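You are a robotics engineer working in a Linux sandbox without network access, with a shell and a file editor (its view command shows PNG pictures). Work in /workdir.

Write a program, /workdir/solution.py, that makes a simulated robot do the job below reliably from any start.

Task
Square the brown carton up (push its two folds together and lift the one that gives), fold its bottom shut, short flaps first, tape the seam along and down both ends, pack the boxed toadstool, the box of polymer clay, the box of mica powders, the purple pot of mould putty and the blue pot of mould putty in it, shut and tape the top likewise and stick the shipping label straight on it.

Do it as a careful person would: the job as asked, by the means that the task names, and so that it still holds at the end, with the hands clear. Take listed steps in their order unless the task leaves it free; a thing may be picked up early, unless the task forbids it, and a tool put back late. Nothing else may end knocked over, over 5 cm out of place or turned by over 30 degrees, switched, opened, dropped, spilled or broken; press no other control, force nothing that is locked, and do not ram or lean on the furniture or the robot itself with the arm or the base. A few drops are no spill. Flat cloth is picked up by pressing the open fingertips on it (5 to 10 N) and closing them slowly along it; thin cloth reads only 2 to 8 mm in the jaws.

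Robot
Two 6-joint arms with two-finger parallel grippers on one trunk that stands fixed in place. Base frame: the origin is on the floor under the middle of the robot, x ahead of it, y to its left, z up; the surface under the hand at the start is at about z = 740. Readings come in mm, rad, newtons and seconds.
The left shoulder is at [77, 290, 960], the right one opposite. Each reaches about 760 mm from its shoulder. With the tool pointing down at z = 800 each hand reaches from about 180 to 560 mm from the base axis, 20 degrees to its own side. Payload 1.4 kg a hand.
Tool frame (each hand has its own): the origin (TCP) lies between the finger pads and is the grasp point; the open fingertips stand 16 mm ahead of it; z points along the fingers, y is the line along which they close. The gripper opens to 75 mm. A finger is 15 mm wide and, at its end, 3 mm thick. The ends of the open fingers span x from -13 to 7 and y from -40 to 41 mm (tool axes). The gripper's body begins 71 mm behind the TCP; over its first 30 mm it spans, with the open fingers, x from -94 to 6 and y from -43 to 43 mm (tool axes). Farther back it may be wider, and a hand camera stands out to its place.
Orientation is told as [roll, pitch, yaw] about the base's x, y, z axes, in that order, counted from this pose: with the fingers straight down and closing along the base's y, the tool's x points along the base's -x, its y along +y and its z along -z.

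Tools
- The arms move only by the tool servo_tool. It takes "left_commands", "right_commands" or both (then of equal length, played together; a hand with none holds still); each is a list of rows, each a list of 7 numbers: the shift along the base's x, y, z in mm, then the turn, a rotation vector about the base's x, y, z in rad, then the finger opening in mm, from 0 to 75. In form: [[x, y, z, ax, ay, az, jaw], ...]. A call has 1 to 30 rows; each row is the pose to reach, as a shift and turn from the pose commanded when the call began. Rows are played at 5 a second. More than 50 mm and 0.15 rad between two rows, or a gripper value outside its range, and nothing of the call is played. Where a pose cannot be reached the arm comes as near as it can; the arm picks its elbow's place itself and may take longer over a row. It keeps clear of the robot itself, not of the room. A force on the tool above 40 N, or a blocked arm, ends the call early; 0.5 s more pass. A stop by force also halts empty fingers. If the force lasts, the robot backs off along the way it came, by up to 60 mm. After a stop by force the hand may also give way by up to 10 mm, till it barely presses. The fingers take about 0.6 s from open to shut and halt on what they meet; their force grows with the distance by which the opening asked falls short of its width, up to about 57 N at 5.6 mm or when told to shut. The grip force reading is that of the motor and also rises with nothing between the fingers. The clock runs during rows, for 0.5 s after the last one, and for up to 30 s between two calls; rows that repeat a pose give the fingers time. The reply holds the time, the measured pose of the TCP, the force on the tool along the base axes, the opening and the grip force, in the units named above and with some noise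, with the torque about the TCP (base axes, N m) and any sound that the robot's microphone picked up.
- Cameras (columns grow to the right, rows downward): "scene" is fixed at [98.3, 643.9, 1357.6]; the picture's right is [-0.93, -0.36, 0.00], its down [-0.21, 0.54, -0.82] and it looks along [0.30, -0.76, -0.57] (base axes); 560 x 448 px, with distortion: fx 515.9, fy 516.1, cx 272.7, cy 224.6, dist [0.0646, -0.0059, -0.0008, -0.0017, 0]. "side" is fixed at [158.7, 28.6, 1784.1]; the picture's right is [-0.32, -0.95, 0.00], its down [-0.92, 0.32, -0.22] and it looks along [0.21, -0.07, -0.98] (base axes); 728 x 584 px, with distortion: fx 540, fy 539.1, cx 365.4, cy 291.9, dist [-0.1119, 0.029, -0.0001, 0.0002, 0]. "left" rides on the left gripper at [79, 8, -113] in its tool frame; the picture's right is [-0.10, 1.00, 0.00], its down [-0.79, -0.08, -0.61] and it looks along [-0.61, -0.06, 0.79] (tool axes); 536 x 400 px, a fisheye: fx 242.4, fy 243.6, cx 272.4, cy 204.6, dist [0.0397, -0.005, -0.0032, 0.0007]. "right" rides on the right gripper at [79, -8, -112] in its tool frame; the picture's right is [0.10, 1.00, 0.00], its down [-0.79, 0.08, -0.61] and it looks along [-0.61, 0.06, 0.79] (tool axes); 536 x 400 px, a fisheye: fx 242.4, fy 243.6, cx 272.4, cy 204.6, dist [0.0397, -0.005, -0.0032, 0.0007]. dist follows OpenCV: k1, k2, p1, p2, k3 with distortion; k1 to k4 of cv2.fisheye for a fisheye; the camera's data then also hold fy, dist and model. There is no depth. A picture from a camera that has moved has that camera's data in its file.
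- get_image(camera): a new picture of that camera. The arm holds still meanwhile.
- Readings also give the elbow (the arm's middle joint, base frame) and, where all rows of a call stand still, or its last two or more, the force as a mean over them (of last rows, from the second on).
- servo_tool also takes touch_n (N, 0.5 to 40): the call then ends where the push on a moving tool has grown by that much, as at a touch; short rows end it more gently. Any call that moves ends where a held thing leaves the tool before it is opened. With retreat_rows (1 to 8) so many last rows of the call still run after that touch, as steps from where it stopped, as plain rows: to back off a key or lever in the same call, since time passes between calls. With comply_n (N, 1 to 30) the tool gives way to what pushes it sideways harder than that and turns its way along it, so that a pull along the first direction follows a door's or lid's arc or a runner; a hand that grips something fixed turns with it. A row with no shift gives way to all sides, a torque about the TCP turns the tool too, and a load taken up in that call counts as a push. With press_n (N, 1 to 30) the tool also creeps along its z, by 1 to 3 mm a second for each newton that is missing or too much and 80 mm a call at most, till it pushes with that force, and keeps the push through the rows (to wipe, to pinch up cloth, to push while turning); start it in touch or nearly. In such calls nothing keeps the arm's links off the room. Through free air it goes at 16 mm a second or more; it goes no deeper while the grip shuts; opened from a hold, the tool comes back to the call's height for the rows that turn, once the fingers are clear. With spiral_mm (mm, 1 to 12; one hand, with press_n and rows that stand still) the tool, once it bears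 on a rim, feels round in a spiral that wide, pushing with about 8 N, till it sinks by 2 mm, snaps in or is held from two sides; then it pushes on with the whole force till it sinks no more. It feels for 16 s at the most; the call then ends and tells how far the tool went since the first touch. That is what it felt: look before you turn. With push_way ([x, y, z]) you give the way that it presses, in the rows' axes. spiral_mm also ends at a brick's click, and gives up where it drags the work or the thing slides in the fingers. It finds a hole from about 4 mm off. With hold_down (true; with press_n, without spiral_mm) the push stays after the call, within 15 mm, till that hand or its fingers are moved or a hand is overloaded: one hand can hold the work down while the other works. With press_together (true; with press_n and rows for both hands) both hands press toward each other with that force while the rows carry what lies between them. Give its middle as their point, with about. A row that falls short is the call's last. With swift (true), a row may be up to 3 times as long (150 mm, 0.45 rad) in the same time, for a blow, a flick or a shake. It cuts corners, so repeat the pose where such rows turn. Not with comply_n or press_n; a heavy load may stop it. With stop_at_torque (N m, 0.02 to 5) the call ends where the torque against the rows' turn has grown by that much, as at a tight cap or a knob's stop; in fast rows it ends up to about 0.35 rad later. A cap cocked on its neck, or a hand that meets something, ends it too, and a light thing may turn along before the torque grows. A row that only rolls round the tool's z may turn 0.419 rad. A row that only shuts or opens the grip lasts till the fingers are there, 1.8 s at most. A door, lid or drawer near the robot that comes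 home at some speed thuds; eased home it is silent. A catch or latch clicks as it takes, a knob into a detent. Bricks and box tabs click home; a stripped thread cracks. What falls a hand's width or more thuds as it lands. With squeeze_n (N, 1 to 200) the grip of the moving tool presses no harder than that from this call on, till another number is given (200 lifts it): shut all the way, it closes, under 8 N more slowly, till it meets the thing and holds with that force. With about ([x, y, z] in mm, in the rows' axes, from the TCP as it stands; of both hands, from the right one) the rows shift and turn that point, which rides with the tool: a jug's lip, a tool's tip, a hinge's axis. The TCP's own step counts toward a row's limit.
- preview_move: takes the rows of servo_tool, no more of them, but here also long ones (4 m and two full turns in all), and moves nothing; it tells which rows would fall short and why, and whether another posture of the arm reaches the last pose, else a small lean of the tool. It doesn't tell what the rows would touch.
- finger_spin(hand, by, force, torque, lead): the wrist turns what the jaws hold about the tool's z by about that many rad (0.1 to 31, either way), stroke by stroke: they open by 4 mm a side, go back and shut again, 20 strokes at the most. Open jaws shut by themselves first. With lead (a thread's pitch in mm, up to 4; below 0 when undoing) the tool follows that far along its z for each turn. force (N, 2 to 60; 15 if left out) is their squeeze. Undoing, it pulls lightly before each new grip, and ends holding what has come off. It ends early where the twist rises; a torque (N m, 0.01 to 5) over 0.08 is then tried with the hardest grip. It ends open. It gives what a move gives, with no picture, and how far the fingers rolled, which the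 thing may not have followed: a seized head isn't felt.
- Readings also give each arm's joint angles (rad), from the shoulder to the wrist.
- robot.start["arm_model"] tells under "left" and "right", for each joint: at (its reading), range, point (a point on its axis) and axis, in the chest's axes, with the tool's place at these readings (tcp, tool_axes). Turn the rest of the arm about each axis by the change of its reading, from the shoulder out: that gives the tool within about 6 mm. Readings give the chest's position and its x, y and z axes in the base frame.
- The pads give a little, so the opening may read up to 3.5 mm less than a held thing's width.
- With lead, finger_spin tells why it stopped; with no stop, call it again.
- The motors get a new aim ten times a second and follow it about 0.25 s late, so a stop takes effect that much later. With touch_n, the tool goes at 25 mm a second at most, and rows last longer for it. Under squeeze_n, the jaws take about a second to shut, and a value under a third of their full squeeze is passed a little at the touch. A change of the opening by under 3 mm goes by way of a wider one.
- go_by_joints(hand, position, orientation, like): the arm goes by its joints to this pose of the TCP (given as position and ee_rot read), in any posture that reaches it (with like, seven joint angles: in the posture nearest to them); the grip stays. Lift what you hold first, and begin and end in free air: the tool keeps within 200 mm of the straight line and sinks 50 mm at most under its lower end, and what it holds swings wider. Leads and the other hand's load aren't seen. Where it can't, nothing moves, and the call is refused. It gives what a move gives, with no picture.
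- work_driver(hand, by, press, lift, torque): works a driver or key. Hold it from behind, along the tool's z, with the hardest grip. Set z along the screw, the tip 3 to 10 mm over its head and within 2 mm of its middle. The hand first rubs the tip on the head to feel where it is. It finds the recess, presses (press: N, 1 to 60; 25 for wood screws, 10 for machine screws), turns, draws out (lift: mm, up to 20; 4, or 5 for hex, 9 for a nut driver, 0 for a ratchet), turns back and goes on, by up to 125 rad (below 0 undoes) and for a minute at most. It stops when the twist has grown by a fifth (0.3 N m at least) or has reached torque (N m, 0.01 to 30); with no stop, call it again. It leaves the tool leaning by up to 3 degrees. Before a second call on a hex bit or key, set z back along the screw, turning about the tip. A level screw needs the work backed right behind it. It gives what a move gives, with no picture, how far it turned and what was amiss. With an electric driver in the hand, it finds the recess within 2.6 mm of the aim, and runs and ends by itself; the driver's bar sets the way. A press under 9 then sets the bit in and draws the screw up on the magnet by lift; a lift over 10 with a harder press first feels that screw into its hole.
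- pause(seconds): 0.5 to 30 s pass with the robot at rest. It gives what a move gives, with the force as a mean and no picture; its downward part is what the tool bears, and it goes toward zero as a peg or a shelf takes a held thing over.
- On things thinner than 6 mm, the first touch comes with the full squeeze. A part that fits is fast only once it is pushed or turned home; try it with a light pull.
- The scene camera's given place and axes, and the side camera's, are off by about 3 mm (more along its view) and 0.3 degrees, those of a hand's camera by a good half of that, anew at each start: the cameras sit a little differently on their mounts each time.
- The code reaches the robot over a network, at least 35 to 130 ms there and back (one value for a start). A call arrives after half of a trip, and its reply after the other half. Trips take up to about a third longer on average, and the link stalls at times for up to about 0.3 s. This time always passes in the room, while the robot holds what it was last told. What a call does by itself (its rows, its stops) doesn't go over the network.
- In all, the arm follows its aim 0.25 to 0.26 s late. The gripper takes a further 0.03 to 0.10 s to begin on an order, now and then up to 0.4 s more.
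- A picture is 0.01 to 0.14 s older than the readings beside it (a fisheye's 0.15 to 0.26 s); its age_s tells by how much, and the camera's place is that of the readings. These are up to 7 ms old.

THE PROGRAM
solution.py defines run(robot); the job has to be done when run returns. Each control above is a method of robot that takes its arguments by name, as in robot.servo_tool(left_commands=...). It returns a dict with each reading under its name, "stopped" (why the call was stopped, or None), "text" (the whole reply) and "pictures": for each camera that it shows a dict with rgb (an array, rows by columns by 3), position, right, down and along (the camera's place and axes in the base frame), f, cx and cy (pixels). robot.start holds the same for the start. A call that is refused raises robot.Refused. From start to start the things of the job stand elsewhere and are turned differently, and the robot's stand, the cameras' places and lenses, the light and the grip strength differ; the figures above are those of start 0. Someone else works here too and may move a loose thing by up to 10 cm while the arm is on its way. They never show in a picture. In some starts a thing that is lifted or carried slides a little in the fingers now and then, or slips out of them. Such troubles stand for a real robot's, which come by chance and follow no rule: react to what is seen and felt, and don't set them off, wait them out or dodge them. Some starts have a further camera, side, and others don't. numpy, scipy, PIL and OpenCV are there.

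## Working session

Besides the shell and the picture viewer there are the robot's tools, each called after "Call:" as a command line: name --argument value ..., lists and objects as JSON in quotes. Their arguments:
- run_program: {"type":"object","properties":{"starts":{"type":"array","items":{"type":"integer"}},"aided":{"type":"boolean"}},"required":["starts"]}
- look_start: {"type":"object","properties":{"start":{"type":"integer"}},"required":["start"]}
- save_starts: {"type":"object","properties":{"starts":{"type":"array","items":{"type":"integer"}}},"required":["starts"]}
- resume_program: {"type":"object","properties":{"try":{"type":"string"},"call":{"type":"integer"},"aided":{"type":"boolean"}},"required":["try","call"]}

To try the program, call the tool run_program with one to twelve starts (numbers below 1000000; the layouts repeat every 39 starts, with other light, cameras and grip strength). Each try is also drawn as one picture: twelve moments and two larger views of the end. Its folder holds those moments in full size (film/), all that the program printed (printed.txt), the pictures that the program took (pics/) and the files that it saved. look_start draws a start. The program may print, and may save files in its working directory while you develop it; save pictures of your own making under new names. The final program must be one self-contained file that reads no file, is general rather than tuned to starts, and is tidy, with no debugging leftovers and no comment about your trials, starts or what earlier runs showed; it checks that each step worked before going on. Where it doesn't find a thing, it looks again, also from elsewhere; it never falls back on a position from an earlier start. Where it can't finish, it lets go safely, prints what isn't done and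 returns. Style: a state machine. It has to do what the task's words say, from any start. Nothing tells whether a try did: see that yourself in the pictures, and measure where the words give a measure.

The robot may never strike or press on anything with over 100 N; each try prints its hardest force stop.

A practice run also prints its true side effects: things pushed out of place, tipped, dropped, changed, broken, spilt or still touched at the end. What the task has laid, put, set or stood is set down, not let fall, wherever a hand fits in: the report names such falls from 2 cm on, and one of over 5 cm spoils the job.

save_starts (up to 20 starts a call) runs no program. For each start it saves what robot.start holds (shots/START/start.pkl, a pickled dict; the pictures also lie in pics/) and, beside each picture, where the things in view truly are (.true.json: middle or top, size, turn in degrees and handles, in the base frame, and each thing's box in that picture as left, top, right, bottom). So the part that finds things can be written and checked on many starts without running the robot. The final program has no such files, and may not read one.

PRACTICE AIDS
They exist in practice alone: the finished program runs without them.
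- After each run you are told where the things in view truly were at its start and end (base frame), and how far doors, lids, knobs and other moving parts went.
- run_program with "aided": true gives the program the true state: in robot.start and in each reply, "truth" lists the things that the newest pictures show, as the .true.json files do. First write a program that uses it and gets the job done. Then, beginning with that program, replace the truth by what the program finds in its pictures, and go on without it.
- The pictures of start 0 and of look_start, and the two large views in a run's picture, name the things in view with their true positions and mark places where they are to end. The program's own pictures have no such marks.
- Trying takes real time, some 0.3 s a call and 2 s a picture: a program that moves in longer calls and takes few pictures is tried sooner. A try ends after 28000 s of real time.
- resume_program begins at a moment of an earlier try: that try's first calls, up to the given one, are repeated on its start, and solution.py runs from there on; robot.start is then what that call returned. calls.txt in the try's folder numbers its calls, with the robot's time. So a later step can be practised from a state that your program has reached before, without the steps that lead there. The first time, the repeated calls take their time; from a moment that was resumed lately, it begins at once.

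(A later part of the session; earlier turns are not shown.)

```bash
cd /workdir && sed -n 1,430p src/50_job.py
```

```text
# ---------------------------------------------------------------- the job

# How a hand holds an item: its lean (degrees) about the line of closing, and how far along the item from its middle.
HOLDS = np.array([(lean, shift) for lean in range(-15, 51, 5) for shift in (0, 0.15, 0.3)])
PLAIN_GRIP, TAPING_GRIP = turn(Y, -10) @ DOWN, turn(Y, -15) @ turn(Z, 180) @ DOWN
LABEL_DIP, LABEL_DROOP = turn(Y, 26), 12
CREASE_HEIGHTS = [(3.5, 9), (3.5, 10.5), (3.5, 7.5), (5, 9)]
VISITS = {"inspect": 80, "recover": 25, "pack": 25, "fold_short_flap": 14, "survey": 3}
Transfer = namedtuple("Transfer", "score arm take put")


def likeness(choices, R):
    """1 for the same orientation, 0 for a quarter turn away."""
    return (np.einsum("nij,ij->n", choices, R) - 1) / 2


def tour(start, postures, count):
    """So many postures that differ most from each other, in an order that makes a short way."""
    chosen = [start]
    for _ in range(count):
        chosen.append(postures[norm((postures[:, None] - chosen) / (postures.std(0) + 1e-6)).min(1).argmax()])
    q = chosen.pop(0)
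    while chosen:
        q = chosen.pop(norm(chosen - q).argmin())
        yield q


def pushing(force):
    """A waypoint that only changes the push."""
    return None, None, None, force


def jaws(width):
    """Waypoints that give the fingers time to reach an opening."""
    return [(None, None, width)] * 5


def check_grip(arm, name, least, most):
    if not least <= arm.width <= most:
        raise Trouble(f"the {arm.side} hand has no hold of the {name}")


class Job:
    """The state machine. Each state is a method that returns the next one."""

    def __init__(self, robot):
        self.rig = Rig(robot)
        self.left, self.right = self.rig.arms
        self.eyes = Eyes(self.rig)
        self.table = self.leaflet = self.printer = self.carton = self.gun = self.gun_home = self.label = None
        self.items, self.packed, self.slots = [], [], None
        self.parked, self.taped, self.smoothed, self.visits = False, set(), False, Counter()

    def run(self):
        state = self.survey
        while state:
            self.visits[state.__name__] += 1
            if self.visits[state.__name__] > VISITS.get(state.__name__, 6):
                state = self.give_up
            try:
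                state = state()
            except Exception as trouble:
                print(f"{state.__name__}: {trouble}")
                troubled(self, trouble)  # DEBUG
                state = self.recover
            state = stepped(self, state)  # DEBUG
        print("Not done: " + ", ".join(self.undone()) if self.undone() else "The job is done.")

    def undone(self):
        steps = {"squaring the carton": isinstance(self.carton, Carton),
                 "shutting and taping the bottom": BOTTOM_UP in self.taped,
                 **{f"packing the {item.name}": item.name in [thing.name for thing in self.packed] for item in GOODS},
                 "shutting and taping the top": UPRIGHT in self.taped, "sticking the label on": self.smoothed,
                 "putting the tape gun back": not self.gun_home or self.gun.close_to(self.gun_home)}
        return [step for step, done in steps.items() if not done]

    # ------------------------------------------------------------ after a mishap

    def let_go(self):
        """Ends all pushes, frees the hands, and puts back what they carry; only the label stays in the fingers."""
        self.rig.wait(0.5)
        for arm in self.rig.arms:
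            arm.rest_where_it_is()
            if isinstance(arm.load.thing, (Gun, Item)) and arm.width < 8:
                self.note(replace(arm.load.thing, x=arm.p[0], y=arm.p[1]))
                arm.load = Load()
        self.rig.move({arm: jaws(0 if arm.load.thing else min(75, arm.width + 10)) for arm in self.rig.arms})
        for arm in self.rig.arms:
            self.back_off(arm)
        for arm in self.rig.arms:
            if isinstance(arm.load.thing, (Gun, Item)):
                self.stand_back(self.rig.other(arm))
                self.lay(arm, arm.load.thing)

    def back_off(self, arm):
        """Moves a hand a little, the way that frees it best."""
        ways = unit(np.vstack([Z, -arm.R[:, 2], ANY_WAY[:80, 2] + 0.6 * Z]))
        q = arm.angles(arm.p + ways[:, None] * vec(10, 25, 50)[:, None], arm.R)
        centres, radii = arm.balls(q)
        gap = np.minimum(gaps(centres, radii, self.obstacles()), gaps_between(centres, radii, *self.rig.other(arm).balls()))
        score = np.minimum(gap, 15).sum(-1) + 300 * np.minimum(arm.slack(q), 0)
        self.rig.move({arm: [(arm.p + 50 * ways[score.sum(-1).argmax()],)]}, speed=50)

    def recover(self):
        """Lets go and finds everything anew."""
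        self.let_go()
        if not self.slots:
            return self.survey
        self.carton = self.find(self.carton)
        views = self.eyes.look(*self.rig.arms)
        for thing in (self.gun, *self.items):
            found = self.see(thing, views) or self.find(thing)
            self.parked = self.parked and (thing is not self.gun or found.close_to(thing))
            self.note(found)
        return self.inspect

    def give_up(self):
        for step in (self.let_go, self.return_gun, self.finish):
            with suppress(Exception):
                if self.slots:
                    step()

    def finish(self):
        self.stand_back(*self.rig.arms)

    # ------------------------------------------------------------ planning

    def things(self, but=None):
        """What stands on the table besides the carton."""
        absent = None, but, self.left.load.thing, self.right.load.thing
        return [thing for thing in (self.leaflet, self.printer, self.gun, *self.items) if thing not in absent]

    def note(self, thing):
        """Keeps in mind where the gun or an item is."""
        if isinstance(thing, Gun):
            self.gun = thing
            return
        self.items, self.packed = ([item for item in items if item.name != thing.name] for items in (self.items, self.packed))
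        (self.packed if thing.level > TABLE else self.items).append(thing)

    def around(self, but=None):
        return [block for thing in self.things(but) for block in thing.blocks()]

    def room(self, but=None):
        """What the arms keep clear of, the carton excepted."""
        return TRUNK + (self.table.blocks() if self.slots else UNEXPLORED) + self.around(but)

    def obstacles(self):
        return self.room() + (self.carton.blocks() if self.carton else [])

    def choose(self, arm, points, choices, jaw, avoid=(), touched=(), others=None, turns=np.eye(3), liking=0, but=None):
        """The tool orientation that leaves most room along a stroke."""
        score = arm.rate(np.reshape(points, (-1, 3)), turns @ choices[:, None], jaw, self.room(but) + list(avoid),
                         touched, others)
        best = (score + liking).argmax()
        rated(arm, score[best], choices[best], points, turns, jaw, self.room(but) + list(avoid), touched)  # DEBUG
        if score[best] < -5:
            raise Trouble(f"the {arm.side} hand finds no posture for its work")
        return choices[best]

    def go(self, arm, p, R, jaw, speed=220):
        """Takes a hand to a pose through free air; the other arm makes way if it has nothing to do."""
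        other, blocks = self.rig.other(arm), self.obstacles()
        goal = arm.angles(p, arm.eased(p, R))
        if arm.slack(goal) < -0.08:
            raise Trouble(f"the {arm.side} hand cannot reach {p.round()}")
        route = arm.route(goal, max(jaw, arm.width), blocks, other.balls())
        if other.idle and (not route or gaps_between(*arm.balls(np.linspace(arm.aim, goal, 6)[1:]), *other.balls()).min() < 50):
            arm.idle = False
            self.go(other, *other.aside, 75)
            route = arm.route(goal, max(jaw, arm.width), blocks, other.balls())
        if not route:
            raise Trouble(f"the {arm.side} arm finds no free way")
        self.rig.follow(arm, route, jaw, speed)

    def vantages(self, arm, target, nearest, farthest):
        """Poses of a hand that have room and show a point from above, and the camera's place for each."""
        arm.steer(TIP)
        points, eyes = self.eyes.vantages(arm, target, nearest, farthest)
        able = np.flatnonzero(unit(eyes - target)[:, 2] > 0.55)
        score = arm.rate(points[able, None], ANY_WAY[able, None], 75, self.obstacles(), (), self.rig.other(arm).balls())
        able = able[score > np.clip(0.7 * score.max(), 0, 0.4)]
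        if not len(able):
            p, R = arm.aside
            return p[None], R[None], p[None]
        return points[able], ANY_WAY[able], eyes[able]

    def stand_back(self, *arms, target=None, swing=0):
        """Takes hands out of the way, to where their cameras see the carton or another thing."""
        target = np.round((target or self.carton).middle / 60 + Z) * 60
        for arm in sorted(arms, key=lambda arm: -arm.sign * arm.p[1]):
            points, axes, eyes = self.vantages(arm, target, 360, 460)
            cost = (norm(eyes - target - turn(Z, -arm.sign * swing) @ vec(-40, 290 * arm.sign, 290))
                    + 60 * norm(arm.angles(points, axes)[:, 4:] - (math.pi / 2, 0)) + self.eyes.hidden(target, eyes))
            best = cost.argmin()
            if norm(arm.p - points[best]) > 1:
                self.go(arm, points[best], axes[best], 0 if arm.load.thing else 75)
            arm.idle = not arm.load.thing

    def site(self):
        """A free place for the standing carton that both arms reach, with its length toward the left shoulder."""
        x, y = np.mgrid[240:580:10, -340:40:10].reshape(2, -1)
        c = np.column_stack([x, y, np.full(x.shape, TABLE + 20)])
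        to_left, to_right = ((arm.base - c) * vec(1, 1, 0) for arm in self.rig.arms)
        t = unit(to_left)
        a, b = np.mgrid[-1:1:7j, -1:1:7j].reshape(2, -1, 1, 1)
        outline = c + a * 110 * t + b * 92 * np.cross(t, Z)
        free = gaps(outline, 0, self.around() + (self.gun_home.blocks() if self.taped else [])).min(0)
        inside = self.table.margin(outline).min(0)
        cost = (np.hypot(norm(to_left) - 545, 0.5 * (norm(to_right) - 420))
                + 3 * np.maximum(35 - free, 0) + 10 * np.maximum(15 - free, 0) + 10 * np.maximum(12 - inside, 0))
        best = cost.argmin()
        return dict(x=x[best], y=y[best], heading=bearing(t[best]))

    # ------------------------------------------------------------ looking

    def survey(self):
        """Finds everything, and learns from pictures in many postures where the hands truly are."""
        arms = self.rig.arms
        views = []
        for ahead, aside, lean in ((330, 250, 8), (300, 400, 28)):
            for arm in arms:
                self.go(arm, vec(ahead, arm.sign * aside - 60, 1010), turn(Y, -lean) @ DOWN, 75)
            views += self.eyes.look(*arms)
        table = search(Table(250, 280), views, 200, (0,))
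        flat = search(Flat(420, -150, 90), views, 280, range(-30, 31, 4), lambda p: table.margin(p) > 60)
        self.leaflet = Leaflet(*table.at(vec(470, -260, 0))[:2], level=TABLE + 30)
        for arm in arms:
            home = arm.p, arm.R
            postures = arm.angles(*self.vantages(arm, flat.at(arm.sign * 110 * X), 240, 400)[:2])
            for q in tour(arm.aim, postures, 8):
                with suppress(Trouble):
                    self.go(arm, *arm.pose(q), 75, speed=300)
                views += self.eyes.look(arm, fixed=False)
            self.go(arm, *home, 75, speed=300)
        (table, flat), support = fit([table, flat], views, reaches=(30, 20, 12, 6, 3, 2), calibrate=True)
        things = [search(thing, views, reach, turns, table.bears) for thing, reach, turns in (
            (Leaflet(*table.at(vec(505, -260, 0))[:2]), 70, (0,)), (Printer(600, -350), 280, range(-60, 61, 6)),
            (Gun(420, -400), 280, range(-60, 61, 6)),
            *[(replace(item, x=480, y=100), 300, (0,) if item.round else range(0, 180, 10)) for item in GOODS])]
        things = [locate([thing], views, [table, flat, *[other for other in things if other is not thing]], 0.4)
                  or isinstance(thing, Leaflet) and thing for thing in things]
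        if not all(things) or support[:, 0].sum() < 0.5 * support[:, 1].sum():
            raise Trouble("not everything is to be seen")
        things = fit([table, flat, *things], views, reaches=(3, 2), calibrate=True)[0]
        for arm in arms:
            arm.calibrate(self.eyes.cameras[arm.side].error[6:])
        self.table, self.carton, self.leaflet, self.printer, self.gun, *self.items = things
        self.slots = self.plan_slots()
        surveyed(self, views, support)  # DEBUG
        return self.inspect

    def see(self, thing, views, share=0.5, guesses=()):
        """Where a thing is, if the pictures show it about where it is expected."""
        scenery = [other for other in (self.table, self.carton, *self.things(), *self.packed) if other.name != thing.name]
        return locate([thing, *guesses], views, scenery, share)

    def find(self, thing):
        """Looks for a thing, from several places if need be."""
        for swing, reach in ((0, 170), (35, 300), (-25, 400), (15, 400)):
            self.stand_back(*self.rig.arms, target=thing, swing=swing)
            views = self.eyes.look(*self.rig.arms)
            found = self.see(thing, views, 0.65) or self.see(thing, views, 0.5, [
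                search(pose, views, reach, turns, self.table.bears) for pose, turns in thing.postures()])
            if found and norm(found.middle - thing.middle) < 45:
                return found
            thing = found or thing
        raise Trouble(f"the {thing.name} is not to be seen")

    def confirm(self, thing, *arms):
        """A last look at a thing before a hand touches it."""
        found = self.see(thing, self.eyes.look(*arms), 0.45)
        if not found or not found.close_to(thing):
            raise Trouble(f"the {thing.name} has moved")
        return found

    def inspect(self):
        """Looks at the carton, and tells from its condition what comes next."""
        if not self.parked:
            return self.park_gun
        carton = self.carton = self.find(self.carton)
        if carton.roll == LYING and carton.corner < 60:
            return self.square
        if carton.roll in (LYING, ON_ITS_BACK):
            return self.stand_up
        if carton.roll == UPRIGHT and self.items:
            flared = self.packed or self.visits["flare_flaps"] > 1 or max(getattr(carton, k) for k in SIDES) < -3
            return self.pack if flared else self.flare_flaps
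        if min(carton.far, carton.near) < 76 and not self.label:
            covered = min(carton.far, carton.near) > 25
            return self.fold_long_flaps if covered or min(carton.left, carton.right) > 64 else self.fold_short_flap
        self.carton = carton.shut()
        if carton.roll not in self.taped:
            return self.tape
        if carton.roll == BOTTOM_UP:
            return self.turn_over
        if not self.label:
            return self.lay_label if self.right.load.thing else self.take_label
        return self.return_gun if self.smoothed else self.smooth_label

    # ------------------------------------------------------------ the carton

    def square(self):
        """Pushes the two folds together, lifts the right one, and bends the walls past square so that they stay.

        The carton only gives if each fold is pushed at the height of its crease. So one finger of each hand stands on
        the table, and the jaws are opened till the tip of the other one is at that height."""
        carton, left, right, move = self.carton, self.left, self.right, self.rig.move
        flat, begin = carton.flattened(), max(2, carton.corner)
        t = flat.axes[:, 0]
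        n = np.cross(t, Z)
        far_edge = flat.origin + 127 * n + 10 * Z + np.outer(range(-40, 181, 20), t)
        shift = max((-45 * t + away * n for away in np.linspace(np.clip(375 - flat.x, 0, 70), 0, 8)),
                    key=lambda shift: min(12, gaps(far_edge + shift, 0, self.around()).min()))

        def fold(angle):
            return (-30 - 150 * cos(angle)) * t + (3.5 + 150 * sin(angle)) * Z

        stop = 187 * t + 3.5 * Z
        strokes = {left: np.array([stop + 6 * Z, stop + shift + 15 * Z]),
                   right: np.array([fold(begin) + 6 * Z - 8 * t, fold(60), fold(90), fold(135) + shift])}
        leans = np.mgrid[20:36:5, 0:41:5].reshape(2, -1).T
        choices = {arm: np.array([turn(t, -back) @ tool_axes(-arm.sign * t * sin(out) - Z * cos(out),
                                                             x=-0.25 * arm.sign * t * (back > 0) - n) for out, back in leans])
                   for arm in strokes}
        c = max((flat.origin + aside * n for aside in (0, -18, 18, -35, 35)), key=lambda c: min(
            0.4, *[arm.rate(c + strokes[arm], choices[arm][:, None], 0, self.room()).max() for arm in strokes]))
        for arm, height in zip(strokes, CREASE_HEIGHTS[(self.visits["square"] - 1) % len(CREASE_HEIGHTS)]):
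            R = self.choose(arm, c + strokes[arm], choices[arm], 0, liking=(leans[:, 0] - leans[:, 1]) / 100)
            jaw = max(0, height / abs(R[2, 1]) - 6)
            arm.steer(vec(5 if R[2, 0] < -0.02 else -3, -arm.sign * (jaw / 2 + 3), 16))
            self.go(arm, c + strokes[arm][0] + 50 * Z, R, jaw)
        c = c + self.confirm(carton, left, right).flattened().origin - flat.origin
        first = c + fold(begin)
        move({left: [(c + stop + 8 * Z,)], right: [(first - 8 * t + 8 * Z,)]})
        move({left: [(c + stop - 2 * Z, None, None, -6 * Z), pushing(-6 * Z - 4 * t)],
              right: [(first - 8 * t, None, None, -3.5 * Z * (begin < 6)),
                      (first + 7 * t, None, None, (8 * t - 3.5 * Z) * (begin < 6))]}, speed=15)
        snap(self, "push")  # DEBUG
        pivot = c + right.pose()[0] - first
        steps = [(a, force if begin < 10 else min(force, 7))
                 for a, force in ((10, 8), (12, 22), (14, 22), (22, 13), (35, 7), (50, 5), (63, 4), (77, 3), (90, 3)) if a > begin]
        for part in filter(None, (steps[:-3], steps[-3:])):
            move({left: [pushing(-6 * Z - 0.85 * force * t) for _, force in part],
                  right: [(pivot + fold(a), None, None, force * t - a / 30 * Z) for a, force in part]}, speed=40)
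            snap(self, "up")  # DEBUG
            if (right.p - right.pose()[0]) @ t > 20:
                move({left: [pushing(-3 * Z)], right: [(first - 25 * t + 5 * Z, None, None, NO_PUSH)]}, speed=40)
                raise Trouble("the fold does not give")
        move({left: [(c + stop + 15 * Z, None, None, -2 * t), (c + stop + shift + 15 * Z, None, None, -5 * t), pushing(NO_PUSH)],
              right: [(), (right.p + shift,)]}, speed=40)
        move({left: [(left.p + 20 * t + 50 * Z,), (left.p + 130 * t + 150 * Z,)]})
        pivot = pivot + shift
        move({right: [(pivot + fold(a), None, None, 2 * t - 3 * Z) for a in range(99, 136, 9)]}, speed=60)
        snap(self, "over")  # DEBUG
        move({right: [(pivot + fold(a), None, None, NO_PUSH) for a in range(120, 79, -10)]
              + [(pivot + fold(80) + 40 * Z - 20 * t,)]}, speed=80)
        self.carton = replace(flat, x=flat.x + shift[0], y=flat.y + shift[1]).opened(80)
        return self.inspect

    def lifts(self, poses):
        """How high the carton has to be raised in each pose to clear what stands around."""
        around = self.around()
        for pose in poses:
            corners = np.concatenate([wall.corners() for wall in pose.walls()])
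            points = (corners[:, None] + corners) / 2
            yield next((h for h in range(14, 70, 8) if gaps(points + h * Z, 0, around).min() > 12), 70) * Z

    def stand_up(self):
        """Pinches the upper flap of the end that faces the robot and swings the carton onto its other end."""
        start, arm, move = self.carton, self.left, self.rig.move
        goal = replace(start, roll=start.roll + 90, **self.site())
        poses, bends = start.on_the_way(goal, 7), np.linspace(30, 10, 7)
        turns = np.array([pose.axes @ turn(X, bend) for pose, bend in zip(poses, bends)])
        turns = turns @ turns[0].T
        pinch = np.array([pose.on_flap(FAR, -bend, 60)[0] + 15 * pose.axes[:, 0] for pose, bend in zip(poses, bends)])
        carried = pinch + list(self.lifts(poses))
        first, normal = start.on_flap(FAR, start.far - 8, 60)[0] + 15 * start.axes[:, 0], start.on_flap(FAR, -30, 0)[1]
        choices = closing_along(normal, 3)
        self.stand_back(self.right)
        arm.steer(PAD)
        R = self.choose(arm, [first, *carried[2:5:2], pinch[-1]], choices[choices[:, :, 2] @ start.up < -0.35], 20,
                        turns=turns[::2])
        self.go(arm, first + 20 * start.up - 30 * R[:, 2], R, 60)
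        self.confirm(start, *self.rig.arms)
        move({arm: [(first,), (pinch[0], None, 20)] + jaws(0)}, speed=40)
        check_grip(arm, "flap", 1, 6)
        snap(self, "pinched")  # DEBUG
        move({arm: [(p, B @ R) for p, B in zip(carried, turns)]}, speed=70)
        snap(self, "carried")  # DEBUG
        move({arm: [(pinch[-1] - 4 * Z,), ()] + jaws(50)
              + [(pinch[-1] + 50 * Z,)]}, speed=40)
        self.carton = goal
        return self.inspect

    def pinch_flap(self, arm, k):
        """Takes hold of a long flap's upper edge, leaning away from the other hand."""
        carton = self.carton
        p, normal = carton.on_flap(k, -13, 60)
        own_side, choices = arm.sign * carton.axes[:, 0], closing_along(normal, 3)
        p, choices = p + 60 * own_side, choices[choices[:, 2, 2] < -0.5]
        arm.steer(PAD)
        R = self.choose(arm, [p, p + 45 * Z], choices, 20, [carton.flap(LEFT), carton.flap(RIGHT)],
                        liking=-choices[:, :, 2] @ own_side)
        self.go(arm, p + 45 * Z, R, 55)
        self.confirm(carton, *self.rig.arms)
        self.rig.move({arm: [(p,), ()] + jaws(0)}, speed=50)
        check_grip(arm, "flap", 1, 6)

    def fold_short_flap(self):
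        """Bends a short flap in so far that it stays nearly level, while the other hand holds the near flap."""
        carton = self.carton
        arm, holder, k = (self.right, self.left, RIGHT) if carton.right < 66 else (self.left, self.right, LEFT)
        self.stand_back(arm)
        self.pinch_flap(holder, NEAR)

        def tip(angle):
            bent = carton.sheared(np.interp(angle, (0, 30), (carton.corner, 89)), NEAR).with_flap(k, angle)
            p, normal = bent.on_flap(k, angle, 60 - max(angle, 0) / 25, 6)
            aside = np.interp(angle, (40, 100), (55 if max(carton.left, carton.right) < 50 else 20, 0))
            return p - aside * bent.across, -normal * np.interp(angle, (0, 20, 136), (0, 2, 5)), bent

        axes = []
        for angle in (136, 75, 30, 0):
            p, _, bent = tip(angle)
            axes.insert(0, self.choose(arm, p, ANY_WAY, 0, (), bent.looks(), holder.balls(),
                                       liking=2 * likeness(ANY_WAY, axes[0]) if axes else 0))
        angles = np.linspace(min(getattr(carton, k), 40) - 22, 136, 14)
        axes = Slerp((angles[0], 55, 100, 136), Rotation.from_matrix(axes))(angles).as_matrix()
        path = [(tip(a)[0], R, None, tip(a)[1]) for a, R in zip(angles, axes)]
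```

```bash
cd /workdir && sed -n 431,860p src/50_job.py
```

```text
        self.go(arm, *path[0][:2], 0)
        self.rig.move({arm: path, holder: [pushing(push * vec(-0.7, -0.7, 0) - 2 * Z) for *_, push in path]}, speed=50)
        snap(self, "bent")  # DEBUG
        self.rig.move({arm: [(p, R, None, NO_PUSH) for p, R, *_ in path[:5:-1]], holder: [pushing(NO_PUSH)]}, speed=70)
        self.carton = tip(76)[2]
        self.stand_back(arm)
        self.rig.move({holder: jaws(50) + [(holder.p + 45 * Z,)]})
        return self.inspect

    def fold_long_flaps(self):
        """Shuts the long flaps over the short ones; ends with the left hand holding both down."""
        carton, left, right, move = self.carton, self.left, self.right, self.rig.move
        top, t, n = carton.frame()

        self.stand_back(left)
        right.steer(TIP)
        if max(carton.far, carton.near) < 25:
            between = top - 32 * carton.across - 13 * Z
            R = self.choose(right, [between, between + 45 * Z], closing_along(carton.side(LEFT)[1], 3), 75,
                            [carton.flap(FAR, a) for a in (0, 20, 40)] + [carton.flap(NEAR)])
            self.go(right, between + 45 * Z, R, 75)
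            self.confirm(carton, left)
            move({right: [(between, None, None, -3 * Z)]}, speed=40)
        snap(self, "pressed")  # DEBUG

        angles = np.linspace(carton.far, 60, 5)
        left.steer(PAD)
        corner = np.array([carton.on_flap(FAR, a, 62)[0] + 93 * t for a in angles])
        turns = np.array([turn(-t, a) for a in angles])
        choices = closing_along(n, 5)
        R = self.choose(left, corner, choices, 6, [carton.flap(NEAR, a) for a in (0, 20, 40, 60)], carton.body(),
                        right.balls(), turns, -0.5 * choices[:, :, 2] @ t)
        self.go(left, corner[0] - 45 * turns[0] @ R[:, 2], turns[0] @ R, 45)
        move({left: [(corner[0],), ()] + jaws(0)}, speed=50)
        check_grip(left, "flap", 1, 6)
        move({left: [(corner[i], turns[i] @ R, None, -(i + 1) * Z) for i in range(1, 5)]}, speed=50)
        if right.push.any():
            move({right: [(right.p + 45 * Z - 10 * n, None, None, NO_PUSH)]})
        snap(self, "far")  # DEBUG

        self.carton = replace(carton, left=88, right=88, far=60)
        hinge = carton.on_flap(FAR, 0, 0)[0]
        left.steer(PAD + left.R.T @ (hinge - left.p))
        plough = ((-112, 58, 0, 0), (-95, 58, 3, 1), (-80, 56, 6, 2), (-60, 53, 6, 3), (-35, 48, 5, 4), (-22, 30, 4, 6),
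                  (-20, 15, 2, 8), (-20, 3, 0, 10))
        way = [(top + out * n + up * Z, None, None, ahead * n - down * Z) for out, up, ahead, down in plough]
        choices = np.array([tool_axes(-Z + lean * n, x=-n) for lean in (0.2, 0.3, 0.4, 0.5)])
        self.go(right, way[0][0], self.choose(right, [w[0] for w in way], choices, 0, liking=-choices[:, :, 2] @ n), 0)
        move({right: way[1:], left: [pushing(-4 * Z - ahead * n) for _, _, ahead, _ in plough[1:]]}, speed=50)
        snap(self, "near")  # DEBUG
        left.steer(PAD)
        eased = carton.on_flap(FAR, 35, 62)[0] + 93 * t
        move({right: [pushing(-13 * Z)], left: [(eased, turn(-t, 35) @ R, None, NO_PUSH), *jaws(20), (eased + 40 * t,)]},
             speed=50)

        self.carton = replace(carton.shut(), far=max(carton.far, 34))
        left.steer(TIP)
        angles = (25, 45, 60, 75, 90)
        way = [carton.on_flap(FAR, a, 66 - a / 8, 5) for a in angles]
        points = np.array([p for p, _ in way]) - 24 * n + 65 * t
        choices = closing_along(n)
        R = self.choose(left, points, choices, 45, (), carton.body(), right.balls(), liking=-choices[:, 2, 2])
        self.go(left, points[0] + 25 * Z, R, 45)
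        move({left: [(p, None, None, -normal * (a - 25) / 10) for p, (_, normal), a in zip(points, way, angles)]}, speed=50)
        move({left: [pushing(-9.5 * Z)], right: [pushing(NO_PUSH), (right.p + 40 * Z - 50 * n - 40 * t,)]})
        self.carton = carton.shut()
        self.stand_back(right)
        self.carton = self.confirm(self.carton, right)
        if min(self.carton.far, self.carton.near) < 78:
            raise Trouble("the long flaps do not lie flat")
        self.carton = self.carton.shut()
        return self.tape

    # ------------------------------------------------------------ carrying

    def take(self, arm, thing, p, R):
        """Grips the gun or an item at a point, from above, and lifts it."""
        point, axes = (p - thing.origin) @ thing.axes, thing.axes.T @ R
        arm.steer(PAD)
        self.go(arm, p + 55 * Z, R, min(75, thing.width + thing.leeway))
        thing = self.confirm(thing, arm)
        self.note(thing)
        self.rig.move({arm: [(thing.at(point), thing.axes @ axes), ()] + jaws(0)}, speed=55)
        check_grip(arm, thing.name, thing.width - 7, thing.width + 7)
        arm.carry(thing, point, axes)
        self.rig.move({arm: [(arm.p + 55 * Z,)]}, speed=60)

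    def lay(self, arm, goal, p=None, R=None):
        """Sets down what a hand carries, with the grip at a point or else as it was taken."""
        move, inside = self.rig.move, goal.level > TABLE
        if p is None:
            p, R = goal.at(arm.load.point), goal.axes @ arm.load.axes
        above = [(p + height * Z, R) for height in ((195, 110, 50) if inside else (55,))]
        arm.steer(PAD)
        self.go(arm, *above[0], 0, speed=150)
        check_grip(arm, goal.name, 8, 75)
        if inside:
            self.confirm(self.carton, self.rig.other(arm))
        for path, speed in ((above, 70), ([(p,), ()], 35)):
            move({arm: path}, speed)
            if arm.pose()[0][2] - arm.p[2] > (45 if speed < 70 and self.visits["recover"] > 2 else 14):
                move({arm: above[::-1]}, 50)
                raise Trouble(f"something is in the way of the {goal.name}")
        snap(self, "put", (arm.side,))  # DEBUG
        arm.load = Load()
        self.note(goal)
        move({arm: jaws(min(75, arm.width + (11 if inside else goal.leeway))) + [(p + 30 * Z,)]}, speed=35)
        move({arm: above[::-1]})

    # ------------------------------------------------------------ the tape gun

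    def see_load(self, arm, *arms):
        """Measures how the gun or the label has settled in the fingers."""
        (p, R), load = arm.pose(), arm.load
        posture = R @ load.axes.T
        x, y, level = p - posture @ load.point
        held = locate([replace(load.thing, x=x, y=y, heading=0, level=level, posture=posture)], self.eyes.look(*arms),
                      [self.table, self.carton], 0.3, level=5, pitch=5, roll=5, x=5, y=5, heading=5)
        if not held:
            raise Trouble(f"the {load.thing.name} has slipped")
        p, R = arm.pose()
        print("  in hand", held.at(load.point) - p, np.degrees(rotvec(posture.T @ held.axes)))  # DEBUG
        arm.carry(load.thing, (p - held.origin) @ held.axes, held.axes.T @ R)

    def park_gun(self):
        """Lays the gun out of the way, turned so that the wrist can take it as taping needs."""
        arm, flat = self.right, self.carton
        arm.steer(PAD)
        places = [Gun(*self.table.at(vec(ahead, -aside, 0))[:2], heading)
                  for ahead in range(80, 320, 20) for aside in (785, 810) for heading in range(0, 91, 5)]
        balls, axes = np.array([gun.at(Gun.balls[:, :3]) for gun in places]), np.array([gun.axes for gun in places])
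        strokes = np.array([gun.at(Gun.GRIP + np.outer((0, 55), Z)) for gun in places])
        score = np.min([gaps(balls, Gun.balls[:, 3], self.around(self.gun) + flat.blocks()).min(-1) / 50,
                        *[arm.rate(strokes, axes[:, None] @ grip, 65, TRUNK + self.around(self.gun)) / 0.6
                          for grip in (PLAIN_GRIP, TAPING_GRIP)]], 0)
        best = (np.minimum(score, 1) - norm(balls - self.gun.at(Gun.balls[:, :3])).mean(-1) / 1000).argmax()
        print("  park %.2f" % score[best], show(self.gun), show(places[best]))  # DEBUG
        self.take(arm, self.gun, self.gun.at(Gun.GRIP), self.gun.axes @ PLAIN_GRIP)
        self.gun_home = self.gun_home or self.gun
        self.lay_gun(places[best])
        self.parked = True
        return self.inspect

    def lay_gun(self, goal):
        self.lay(self.right, goal)
        self.gun = self.confirm(goal, self.right)

    def return_gun(self):
        gun, home = self.gun, self.gun_home
        if home and not gun.close_to(home):
            self.take(self.right, gun, gun.at(Gun.GRIP), gun.axes @ PLAIN_GRIP)
            self.lay_gun(home)
        return self.finish

    def tape(self):
        """Rolls one strip up one end, along the seam and down the other end, while the left hand steadies the carton."""
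        carton, left, right, move = self.carton, self.left, self.right, self.rig.move
        top, t, n = carton.frame()
        self.take(right, self.gun, self.gun.at(Gun.GRIP), self.gun.axes @ TAPING_GRIP)
        move({right: [(right.p + 40 * Z,)]})

        def roller(along, up, ahead=0.0, down=0.0):
            tilt = np.interp(along, (-60, 95), (85, 38))
            nose = -t * cos(tilt) - Z * sin(tilt)
            axes = np.column_stack([nose, np.cross(nose, n), -n])
            return top + along * t + up * Z, axes @ right.load.axes, None, ahead * t - down * Z

        def roll(*steps, speed=30):
            """Tells whether tape was heard to come off the roll."""
            self.rig.heard = ""
            move({right: [roller(*step) for step in steps], left: [pushing(-9.5 * Z - 0.4 * step[2] * t) for step in steps]}, speed)
            snap(self, "roll")  # DEBUG
            if norm(right.pose()[0] - right.p) > 25:
                raise Trouble("the tape gun is held up")
            return "rip" in self.rig.heard

        middle, choices = top + 10 * t + 5 * Z, closing_along(n, 3)
        left.steer(TIP)
        R = self.choose(left, middle, choices, 45, (), carton.body(), liking=-choices[:, 2, 2])
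        if not left.push.any():
            self.go(left, middle + 30 * Z, R, 45)
        move({left: [(middle, R), pushing(-9.5 * Z)]}, speed=40)
        p, R, *_ = roller(-150, -60)
        self.go(right, p + R @ right.load.axes.T @ (Gun.GRIP - Gun.ROLLER), R, 0, speed=150)
        self.see_load(right, right)
        right.steer(PAD + (Gun.ROLLER - right.load.point) @ right.load.axes)
        if not roll((-140, -62, 0), (-120, -62, 0), (-117, -62, 5), (-117, -62, 5), (-117, -6, 5, -0.7)):
            raise Trouble("the tape does not take")
        roll((-115, 4, 3, -0.5), (-108, 11, 1.3), (-98, 12, 0.7, 1.5), (-90, 13, 0.7, 6), (-60, 13, 0.7, 6))
        move({left: [pushing(NO_PUSH), (left.p + 30 * Z + 20 * t,)]})
        passing = [right.balls(right.angles(*roller(along, 13)[:2])) for along in range(-60, 125, 20)]
        beside = top + 50 * t + 58 * n + 5 * Z
        R = self.choose(left, beside, ANY_WAY, 0, (), carton.body(), all_of(passing), liking=-0.5 * ANY_WAY[:, 2, 2])
        self.go(left, beside + 25 * Z, R, 0)
        move({left: [(beside,), pushing(-9.5 * Z)]}, speed=50)
        along = roll((10, 13, 0.6, 6), (85, 12, 0.5, 6), speed=40)
        roll((100, 11, 0.5, 4), (108, 10, 0.3, 2), (115, 6, -0.5, 1.3), (118, -3, -2, 1), (118, -12, -5, 0.7))
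        if roll((118, -62, -5, 0.7)) and along:
            self.taped.add(carton.roll)
        move({right: [roller(124, -62), roller(175, -35)], left: [pushing(-9.5 * Z)]}, speed=60)
        move({left: [pushing(NO_PUSH), (left.p + 40 * Z + 30 * n,)], right: [(), roller(175, 50)]})
        self.lay_gun(self.gun)
        return self.inspect

    def turn_over(self):
        """Takes the carton between two fingertips, below its middle, and rolls it over till it hangs bottom down."""
        start, move = self.carton, self.rig.move
        goal = Carton(roll=UPRIGHT, corner=start.corner, **self.site())
        _, t, n = start.frame()
        foot = start.middle - 127 * Z

        def both(p, along=t, force=4.5):
            return {arm: [(p + arm.sign * 112 * along, None, None, -arm.sign * force * along)] for arm in self.rig.arms}

        for arm in self.rig.arms:
            out = arm.sign * t
            arm.steer(TIP)
            beyond = Block(BROWN, foot + 20 * n, (217, 300, 560), turn(Z, start.heading))
            R = self.choose(arm, [foot + 112 * out + p for p in (85 * Z, 150 * Z + 53 * n)], ANY_WAY, 0, (), [beyond],
                            liking=-0.6 * ANY_WAY[:, 2, 2])
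            self.go(arm, foot + 135 * out + 85 * Z, R, 0)
        self.confirm(start, *self.rig.arms)
        move(both(foot + 85 * Z, force=0), speed=30)
        move(both(foot + 85 * Z), speed=30)
        for a in (10, 20, 30):
            move(both(foot + 77 * n + turn(t, a) @ (85 * Z - 77 * n)), speed=50)
        snap(self, "rolled")  # DEBUG
        move(both(foot + 53 * n + 150 * Z), speed=30)
        snap(self, "lifted")  # DEBUG
        move(both(goal.middle + 85 * Z, goal.axes[:, 0]), speed=50)
        snap(self, "back")  # DEBUG
        move(both(goal.middle + 40 * Z, goal.axes[:, 0]), speed=30)
        move({arm: [pushing(NO_PUSH), (arm.p + 30 * arm.sign * goal.axes[:, 0],)] for arm in self.rig.arms}, speed=40)
        self.carton = goal
        return self.inspect

    # ------------------------------------------------------------ packing

    def flare_flaps(self):
        """Pulls opposite flaps apart, which makes room for a hand between them."""
        for pair in ((FAR, NEAR), (LEFT, RIGHT)):
            carton, paths, others = self.carton, {}, None
            self.stand_back(self.left)
            for arm, k in zip((self.right, self.left), pair[::-1]):
                arm.steer(TIP)
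                aside = 35 * arm.sign * carton.axes[:, 0] * (k in (FAR, NEAR))
                (first, _), (touch, _), (last, out) = (carton.on_flap(k, a, 56, -7) for a in (getattr(carton, k) + 18, getattr(carton, k), -30))
                stroke = np.array([first + 35 * Z, first, last]) + aside
                R = self.choose(arm, stroke, ANY_WAY, 0, (), carton.with_flap(k, -45).looks(), others, liking=-ANY_WAY[:, 2, 2])
                others = all_of(arm.balls(arm.angles(p, R), 0) for p in stroke)
                self.go(arm, stroke[0], R, 0)
                paths[arm] = [(stroke[1],), (touch + aside,), (stroke[2], None, None, 4 * out), (), (),
                              (stroke[1], None, None, NO_PUSH), (stroke[0],)]
            self.confirm(carton, *self.rig.arms)
            self.rig.move(paths, speed=40)
            self.carton = carton.with_flap(pair[0], -14).with_flap(pair[1], -14)
        return self.inspect

    def plan_slots(self):
        """Places along and across the carton, in the order of packing."""
        clay, toadstool, mica = sorted((item for item in self.items if not item.round), key=lambda item: item.size[0])
        pots = sorted((item for item in self.items if item.round), key=lambda item: norm(item.top - self.right.base))
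        return {clay.name: (-66, 33), toadstool.name: (-61, -32), mica.name: (45, -26),
                pots[0].name: (70, 34), pots[1].name: (5, 35)}

    def grips(self, arm, item, taking, but=None):
        """For each of HOLDS on an item, the best pose of a hand and its rating."""
        inside = item.level > TABLE
        blocks = self.carton.looks() + ([b for thing in self.packed for b in thing.blocks()] if inside else self.room(but))
        offs = (0,) if item.round else (-14, -7, 0, 7, 14) if taking else (-4, 0, 4)
        yaws = [a + b for a in (0, 180) for b in ((0,) if not item.round else range(-20, 21, 5) if inside else range(0, 180, 15))]
        yaw, off, side = np.radians([(item.heading + a, b, c) for a in yaws for b in offs for c in (-15, -8, 0, 8, 15)]).T
        axes = about(2, yaw + off) @ about(0, side) @ about(1, -np.radians(HOLDS[:, :1])) @ DOWN
        points = item.top - 10 * Z + HOLDS[:, 1:, None] * (0 if item.round else item.size[0]) * about(2, yaw)[:, :, 0]
        strokes = points.reshape(-1, 1, 3) + np.outer((0, 35, 70, 110) if inside else (0, 55), Z)
        other = self.rig.other(arm)
        score = arm.rate(strokes, axes.reshape(-1, 1, 3, 3), item.width + (7 if inside else 20), blocks, (),
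                         None if inside else [part[-9:] for part in other.balls(other.angles(*other.aside))]).reshape(len(HOLDS), -1)
        score = np.minimum(score + 0.2 * inside, 0.9) - (0.3 if inside else 1) * abs(side) - abs(off)
        best = np.arange(len(HOLDS)), score.argmax(1)
        return score[best], list(zip(points[best], axes[best]))

    def transfer_plan(self, arm, takes, puts):
        """The best pair of grips to take an item and to set it down; it may be tilted a little in between."""
        tilt, shift = np.moveaxis(abs(HOLDS[:, None] - HOLDS), -1, 0)
        score = (np.minimum.outer(takes[0], puts[0]) + 0.2 * np.add.outer(takes[0], puts[0])) / 1.4 - (tilt / 22) ** 2 - 50 * shift
        i, j = np.unravel_index(score.argmax(), score.shape)
        return Transfer(score[i, j], arm, takes[1][i], puts[1][j])

    def free_spots(self, item, arm):
        """Free places on the table for an item, the handiest for an arm first."""
        x, y = np.mgrid[200:640:15, -380:380:15].reshape(2, -1)
        spots = np.column_stack([x, y, np.full(x.shape, TABLE + 20)])
        free = gaps(spots, 0, self.around(item) + self.carton.blocks())
        good = (free > item.size[0] / 2 + 30) & (self.table.margin(spots) > 45)
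        spots, cost = spots[good], (abs(norm((spots - arm.base)[:, :2]) - 400) - 2 * np.minimum(free, 110))[good]
        cost += 3 * np.maximum(norm((spots - self.rig.other(arm).base)[:, :2]) - 580, 0)
        for _ in range(8):
            if len(spots):
                spot = spots[cost.argmin()]
                spots, cost = (part[norm(spots - spot) > 50] for part in (spots, cost))
                for a in (0,) if item.round else (0, -45, 45, 90):
                    yield replace(item, x=spot[0], y=spot[1], heading=bearing(spot - arm.base) + a)

    def way_in(self, item, slot):
        """Where to put an item next and how: into its slot, or else where a hand can take it anew for that."""
        arms = self.rig.arms
        takes, puts = ({arm: self.grips(arm, thing, thing is item, item) for arm in arms} for thing in (item, slot))
        best = max((self.transfer_plan(arm, takes[arm], puts[arm]) for arm in arms), key=lambda plan: plan.score)
        packer, goal, worth = max(arms, key=lambda arm: puts[arm][0].max()), slot, best.score + 0.25
        for spot in self.free_spots(item, packer):
            if worth > min(0.55, puts[packer][0].max()):
                break
            second = self.transfer_plan(packer, self.grips(packer, spot, True, item), puts[packer])
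            for arm in arms:
                if min(second.score, takes[arm][0].max()) > worth:
                    first = self.transfer_plan(arm, takes[arm], self.grips(arm, spot, False, item))
                    if min(first.score, second.score) > worth:
                        best, goal, worth = first, spot, min(first.score, second.score)
        if worth < -0.5:
            raise Trouble(f"no grip takes the {item.name} into the carton")
        return best, goal

    def pack(self):
        """Puts the next item into its slot, or else to where it can be taken for that."""
        item = next(item for name in self.slots for item in self.items if item.name == name)
        (along, across), (top, t, n) = self.slots[item.name], self.carton.frame()
        x, y, _ = top + along * t + across * n
        plan, goal = self.way_in(item, replace(item, x=x, y=y, heading=self.carton.heading, level=TABLE + 8))
        print(item.name, plan.arm.side, "%.2f" % plan.score, goal.top, plan.take[1][:, 2], plan.put[1][:, 2])  # DEBUG
        self.take(plan.arm, item, *plan.take)
        self.lay(plan.arm, goal, *plan.put)
        self.note(self.see(goal, self.eyes.look(plan.arm), 0.4) or goal)
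        return self.inspect

    # ------------------------------------------------------------ the label

    def label_goals(self):
        """The label along the middle of the top, either way round."""
        x, y, level = self.carton.frame()[0] + 2 * Z
        return [Label(x, y, self.carton.heading + angle, level) for angle in (180, 0)]

    def label_hold(self, goal):
        """The pose in which the left hand holds the label down."""
        self.left.steer(TIP)
        n = self.carton.frame()[2]
        p = goal.at(28 * X) + 12 * n
        return p, self.choose(self.left, [p, p + 30 * Z], ANY_WAY, 0, (), self.carton.body(),
                              liking=-ANY_WAY[:, :, 2] @ (0.6 * n + 0.5 * Z))

    def rate_laying(self, goal, points, axes):
        """Rates pinches on the label, given in its frame, for laying it down and sliding off it."""
        strokes = goal.at(points[:, None] + [(30, 0, 100), (0, 0, 6), (-30, 0, 14)])
        axes, holder = goal.axes @ LABEL_DIP @ axes[:, None], self.left.balls(self.left.angles(*self.label_hold(goal)), 0)
        return np.minimum(self.right.rate(strokes[:, :1], axes, 0, self.room()),
                          self.right.rate(strokes[:, 1:], axes, 8, self.room(), self.carton.body(), holder))

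    def take_label(self):
        """Pinches the label's free end and peels it off the printer."""
        arm = self.right
        printer = self.printer = self.find(self.printer)
        label = Label(printer.x, printer.y, printer.heading, TABLE + 75)
        yaw, pitch, side = np.mgrid[-75:76:5, 5:30:4, -1:2:2].reshape(3, -1)
        axes = np.array([tool_axes(turn(Z, a) @ turn(Y, b) @ X, y=s * Z) for a, b, s in zip(yaw, pitch, side)])
        points = np.column_stack([-42 - 3 * abs(sin(yaw)), -14 * sin(yaw), 0 * yaw])
        strokes = label.at(np.stack([points - 45 * axes[:, :, 2] * (1, 1, 0), points, points + 80 * Z], 1))
        arm.steer(TIP)
        score = np.minimum(arm.rate(strokes, label.axes @ axes[:, None], 50, self.room(printer) + self.carton.blocks()),
                           np.max([self.rate_laying(goal, points, axes) for goal in self.label_goals()], 0))
        best = (np.minimum(score, 0.7) - abs(yaw) / 200 - abs(pitch - 20) / 100).argmax()
        print("  label %.2f" % score[best], yaw[best], pitch[best], side[best])  # DEBUG
        self.stand_back(self.left)
        self.go(arm, strokes[best, 0], label.axes @ axes[best], 50)
        p = strokes[best, 1] + self.confirm(printer, arm).origin - printer.origin
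        self.rig.move({arm: [(p,), ()] + jaws(0) + [(p + 90 * Z,)]}, speed=35)
        snap(self, "peeled", ("right", "scene"))  # DEBUG
        arm.carry(label, points[best], turn(Y, -LABEL_DROOP) @ axes[best])
        return self.lay_label

    def lay_label(self):
        """Lets the label's far end down first, and holds it with a fingertip while the fingers slide off the near end."""
        left, right, move = self.left, self.right, self.rig.move
        right.steer(TIP)
        point, axes = right.load.point * (1, 1, 0), turn(Y, LABEL_DROOP) @ right.load.axes
        goal = max(self.label_goals(), key=lambda goal: self.rate_laying(goal, point[None], axes[None])[0])
        u, end, R = goal.axes[:, 0], goal.at(point) + 5 * Z, goal.axes @ LABEL_DIP @ axes
        self.go(right, end + 30 * u + 105 * Z, R, 0, speed=150)
        self.see_load(right, left, right)
        held = right.pose()[1] @ right.load.axes.T
        R = turn(Z, bearing(goal.axes[:, 1]) - bearing(held[:, 1])) @ R
        move({right: [(None, R), (end + 22 * u + 60 * Z,), (end + 10 * u + 40 * Z,), (end + 3 * u + 20 * Z,), (end,)]}, speed=30)
        snap(self, "laid", ("right", "scene"))  # DEBUG
        self.label, right.load = goal, Load()
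        p, R = self.label_hold(goal)
        self.go(left, p + 30 * Z, R, 0)
        move({left: [(p + 2 * Z,), pushing(-6 * Z)]}, speed=40)
        move({right: jaws(8) + [(end - 30 * u + 8 * Z,)]}, speed=20)
        move({left: [pushing(NO_PUSH), (p + 30 * Z,)]})
        snap(self, "out", ("right", "scene"))  # DEBUG
        return self.inspect

    def smooth_label(self):
        """Rubs the label down from its middle to both ends, with two fingertips side by side."""
        label = self.see(self.label, self.eyes.look(*self.rig.arms))
        if not label:
            self.label = None
            raise Trouble("the label is not on the carton")
        self.label, arm, choices = label, self.right, closing_along(label.axes[:, 1], 3)
        arm.steer(TIP)
        ends = label.at(np.outer((50, -50), X) + 2 * Z)
        R = self.choose(arm, ends, choices, 50, (), self.carton.body(), liking=-choices[:, 2, 2])
        self.go(arm, label.at(30 * Z), R, 16)
        for jaw in (16, 52):
            for end in ends:
                self.rig.move({arm: [(label.at(15 * Z), None, jaw), (label.at(2 * Z),), pushing(-4 * Z), (end,),
                                     pushing(NO_PUSH), (end + 15 * Z,)]}, speed=50)
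                snap(self, "rubbed")  # DEBUG
        self.smoothed = True
        return self.inspect


def run(robot):
    Job(robot).run()
```

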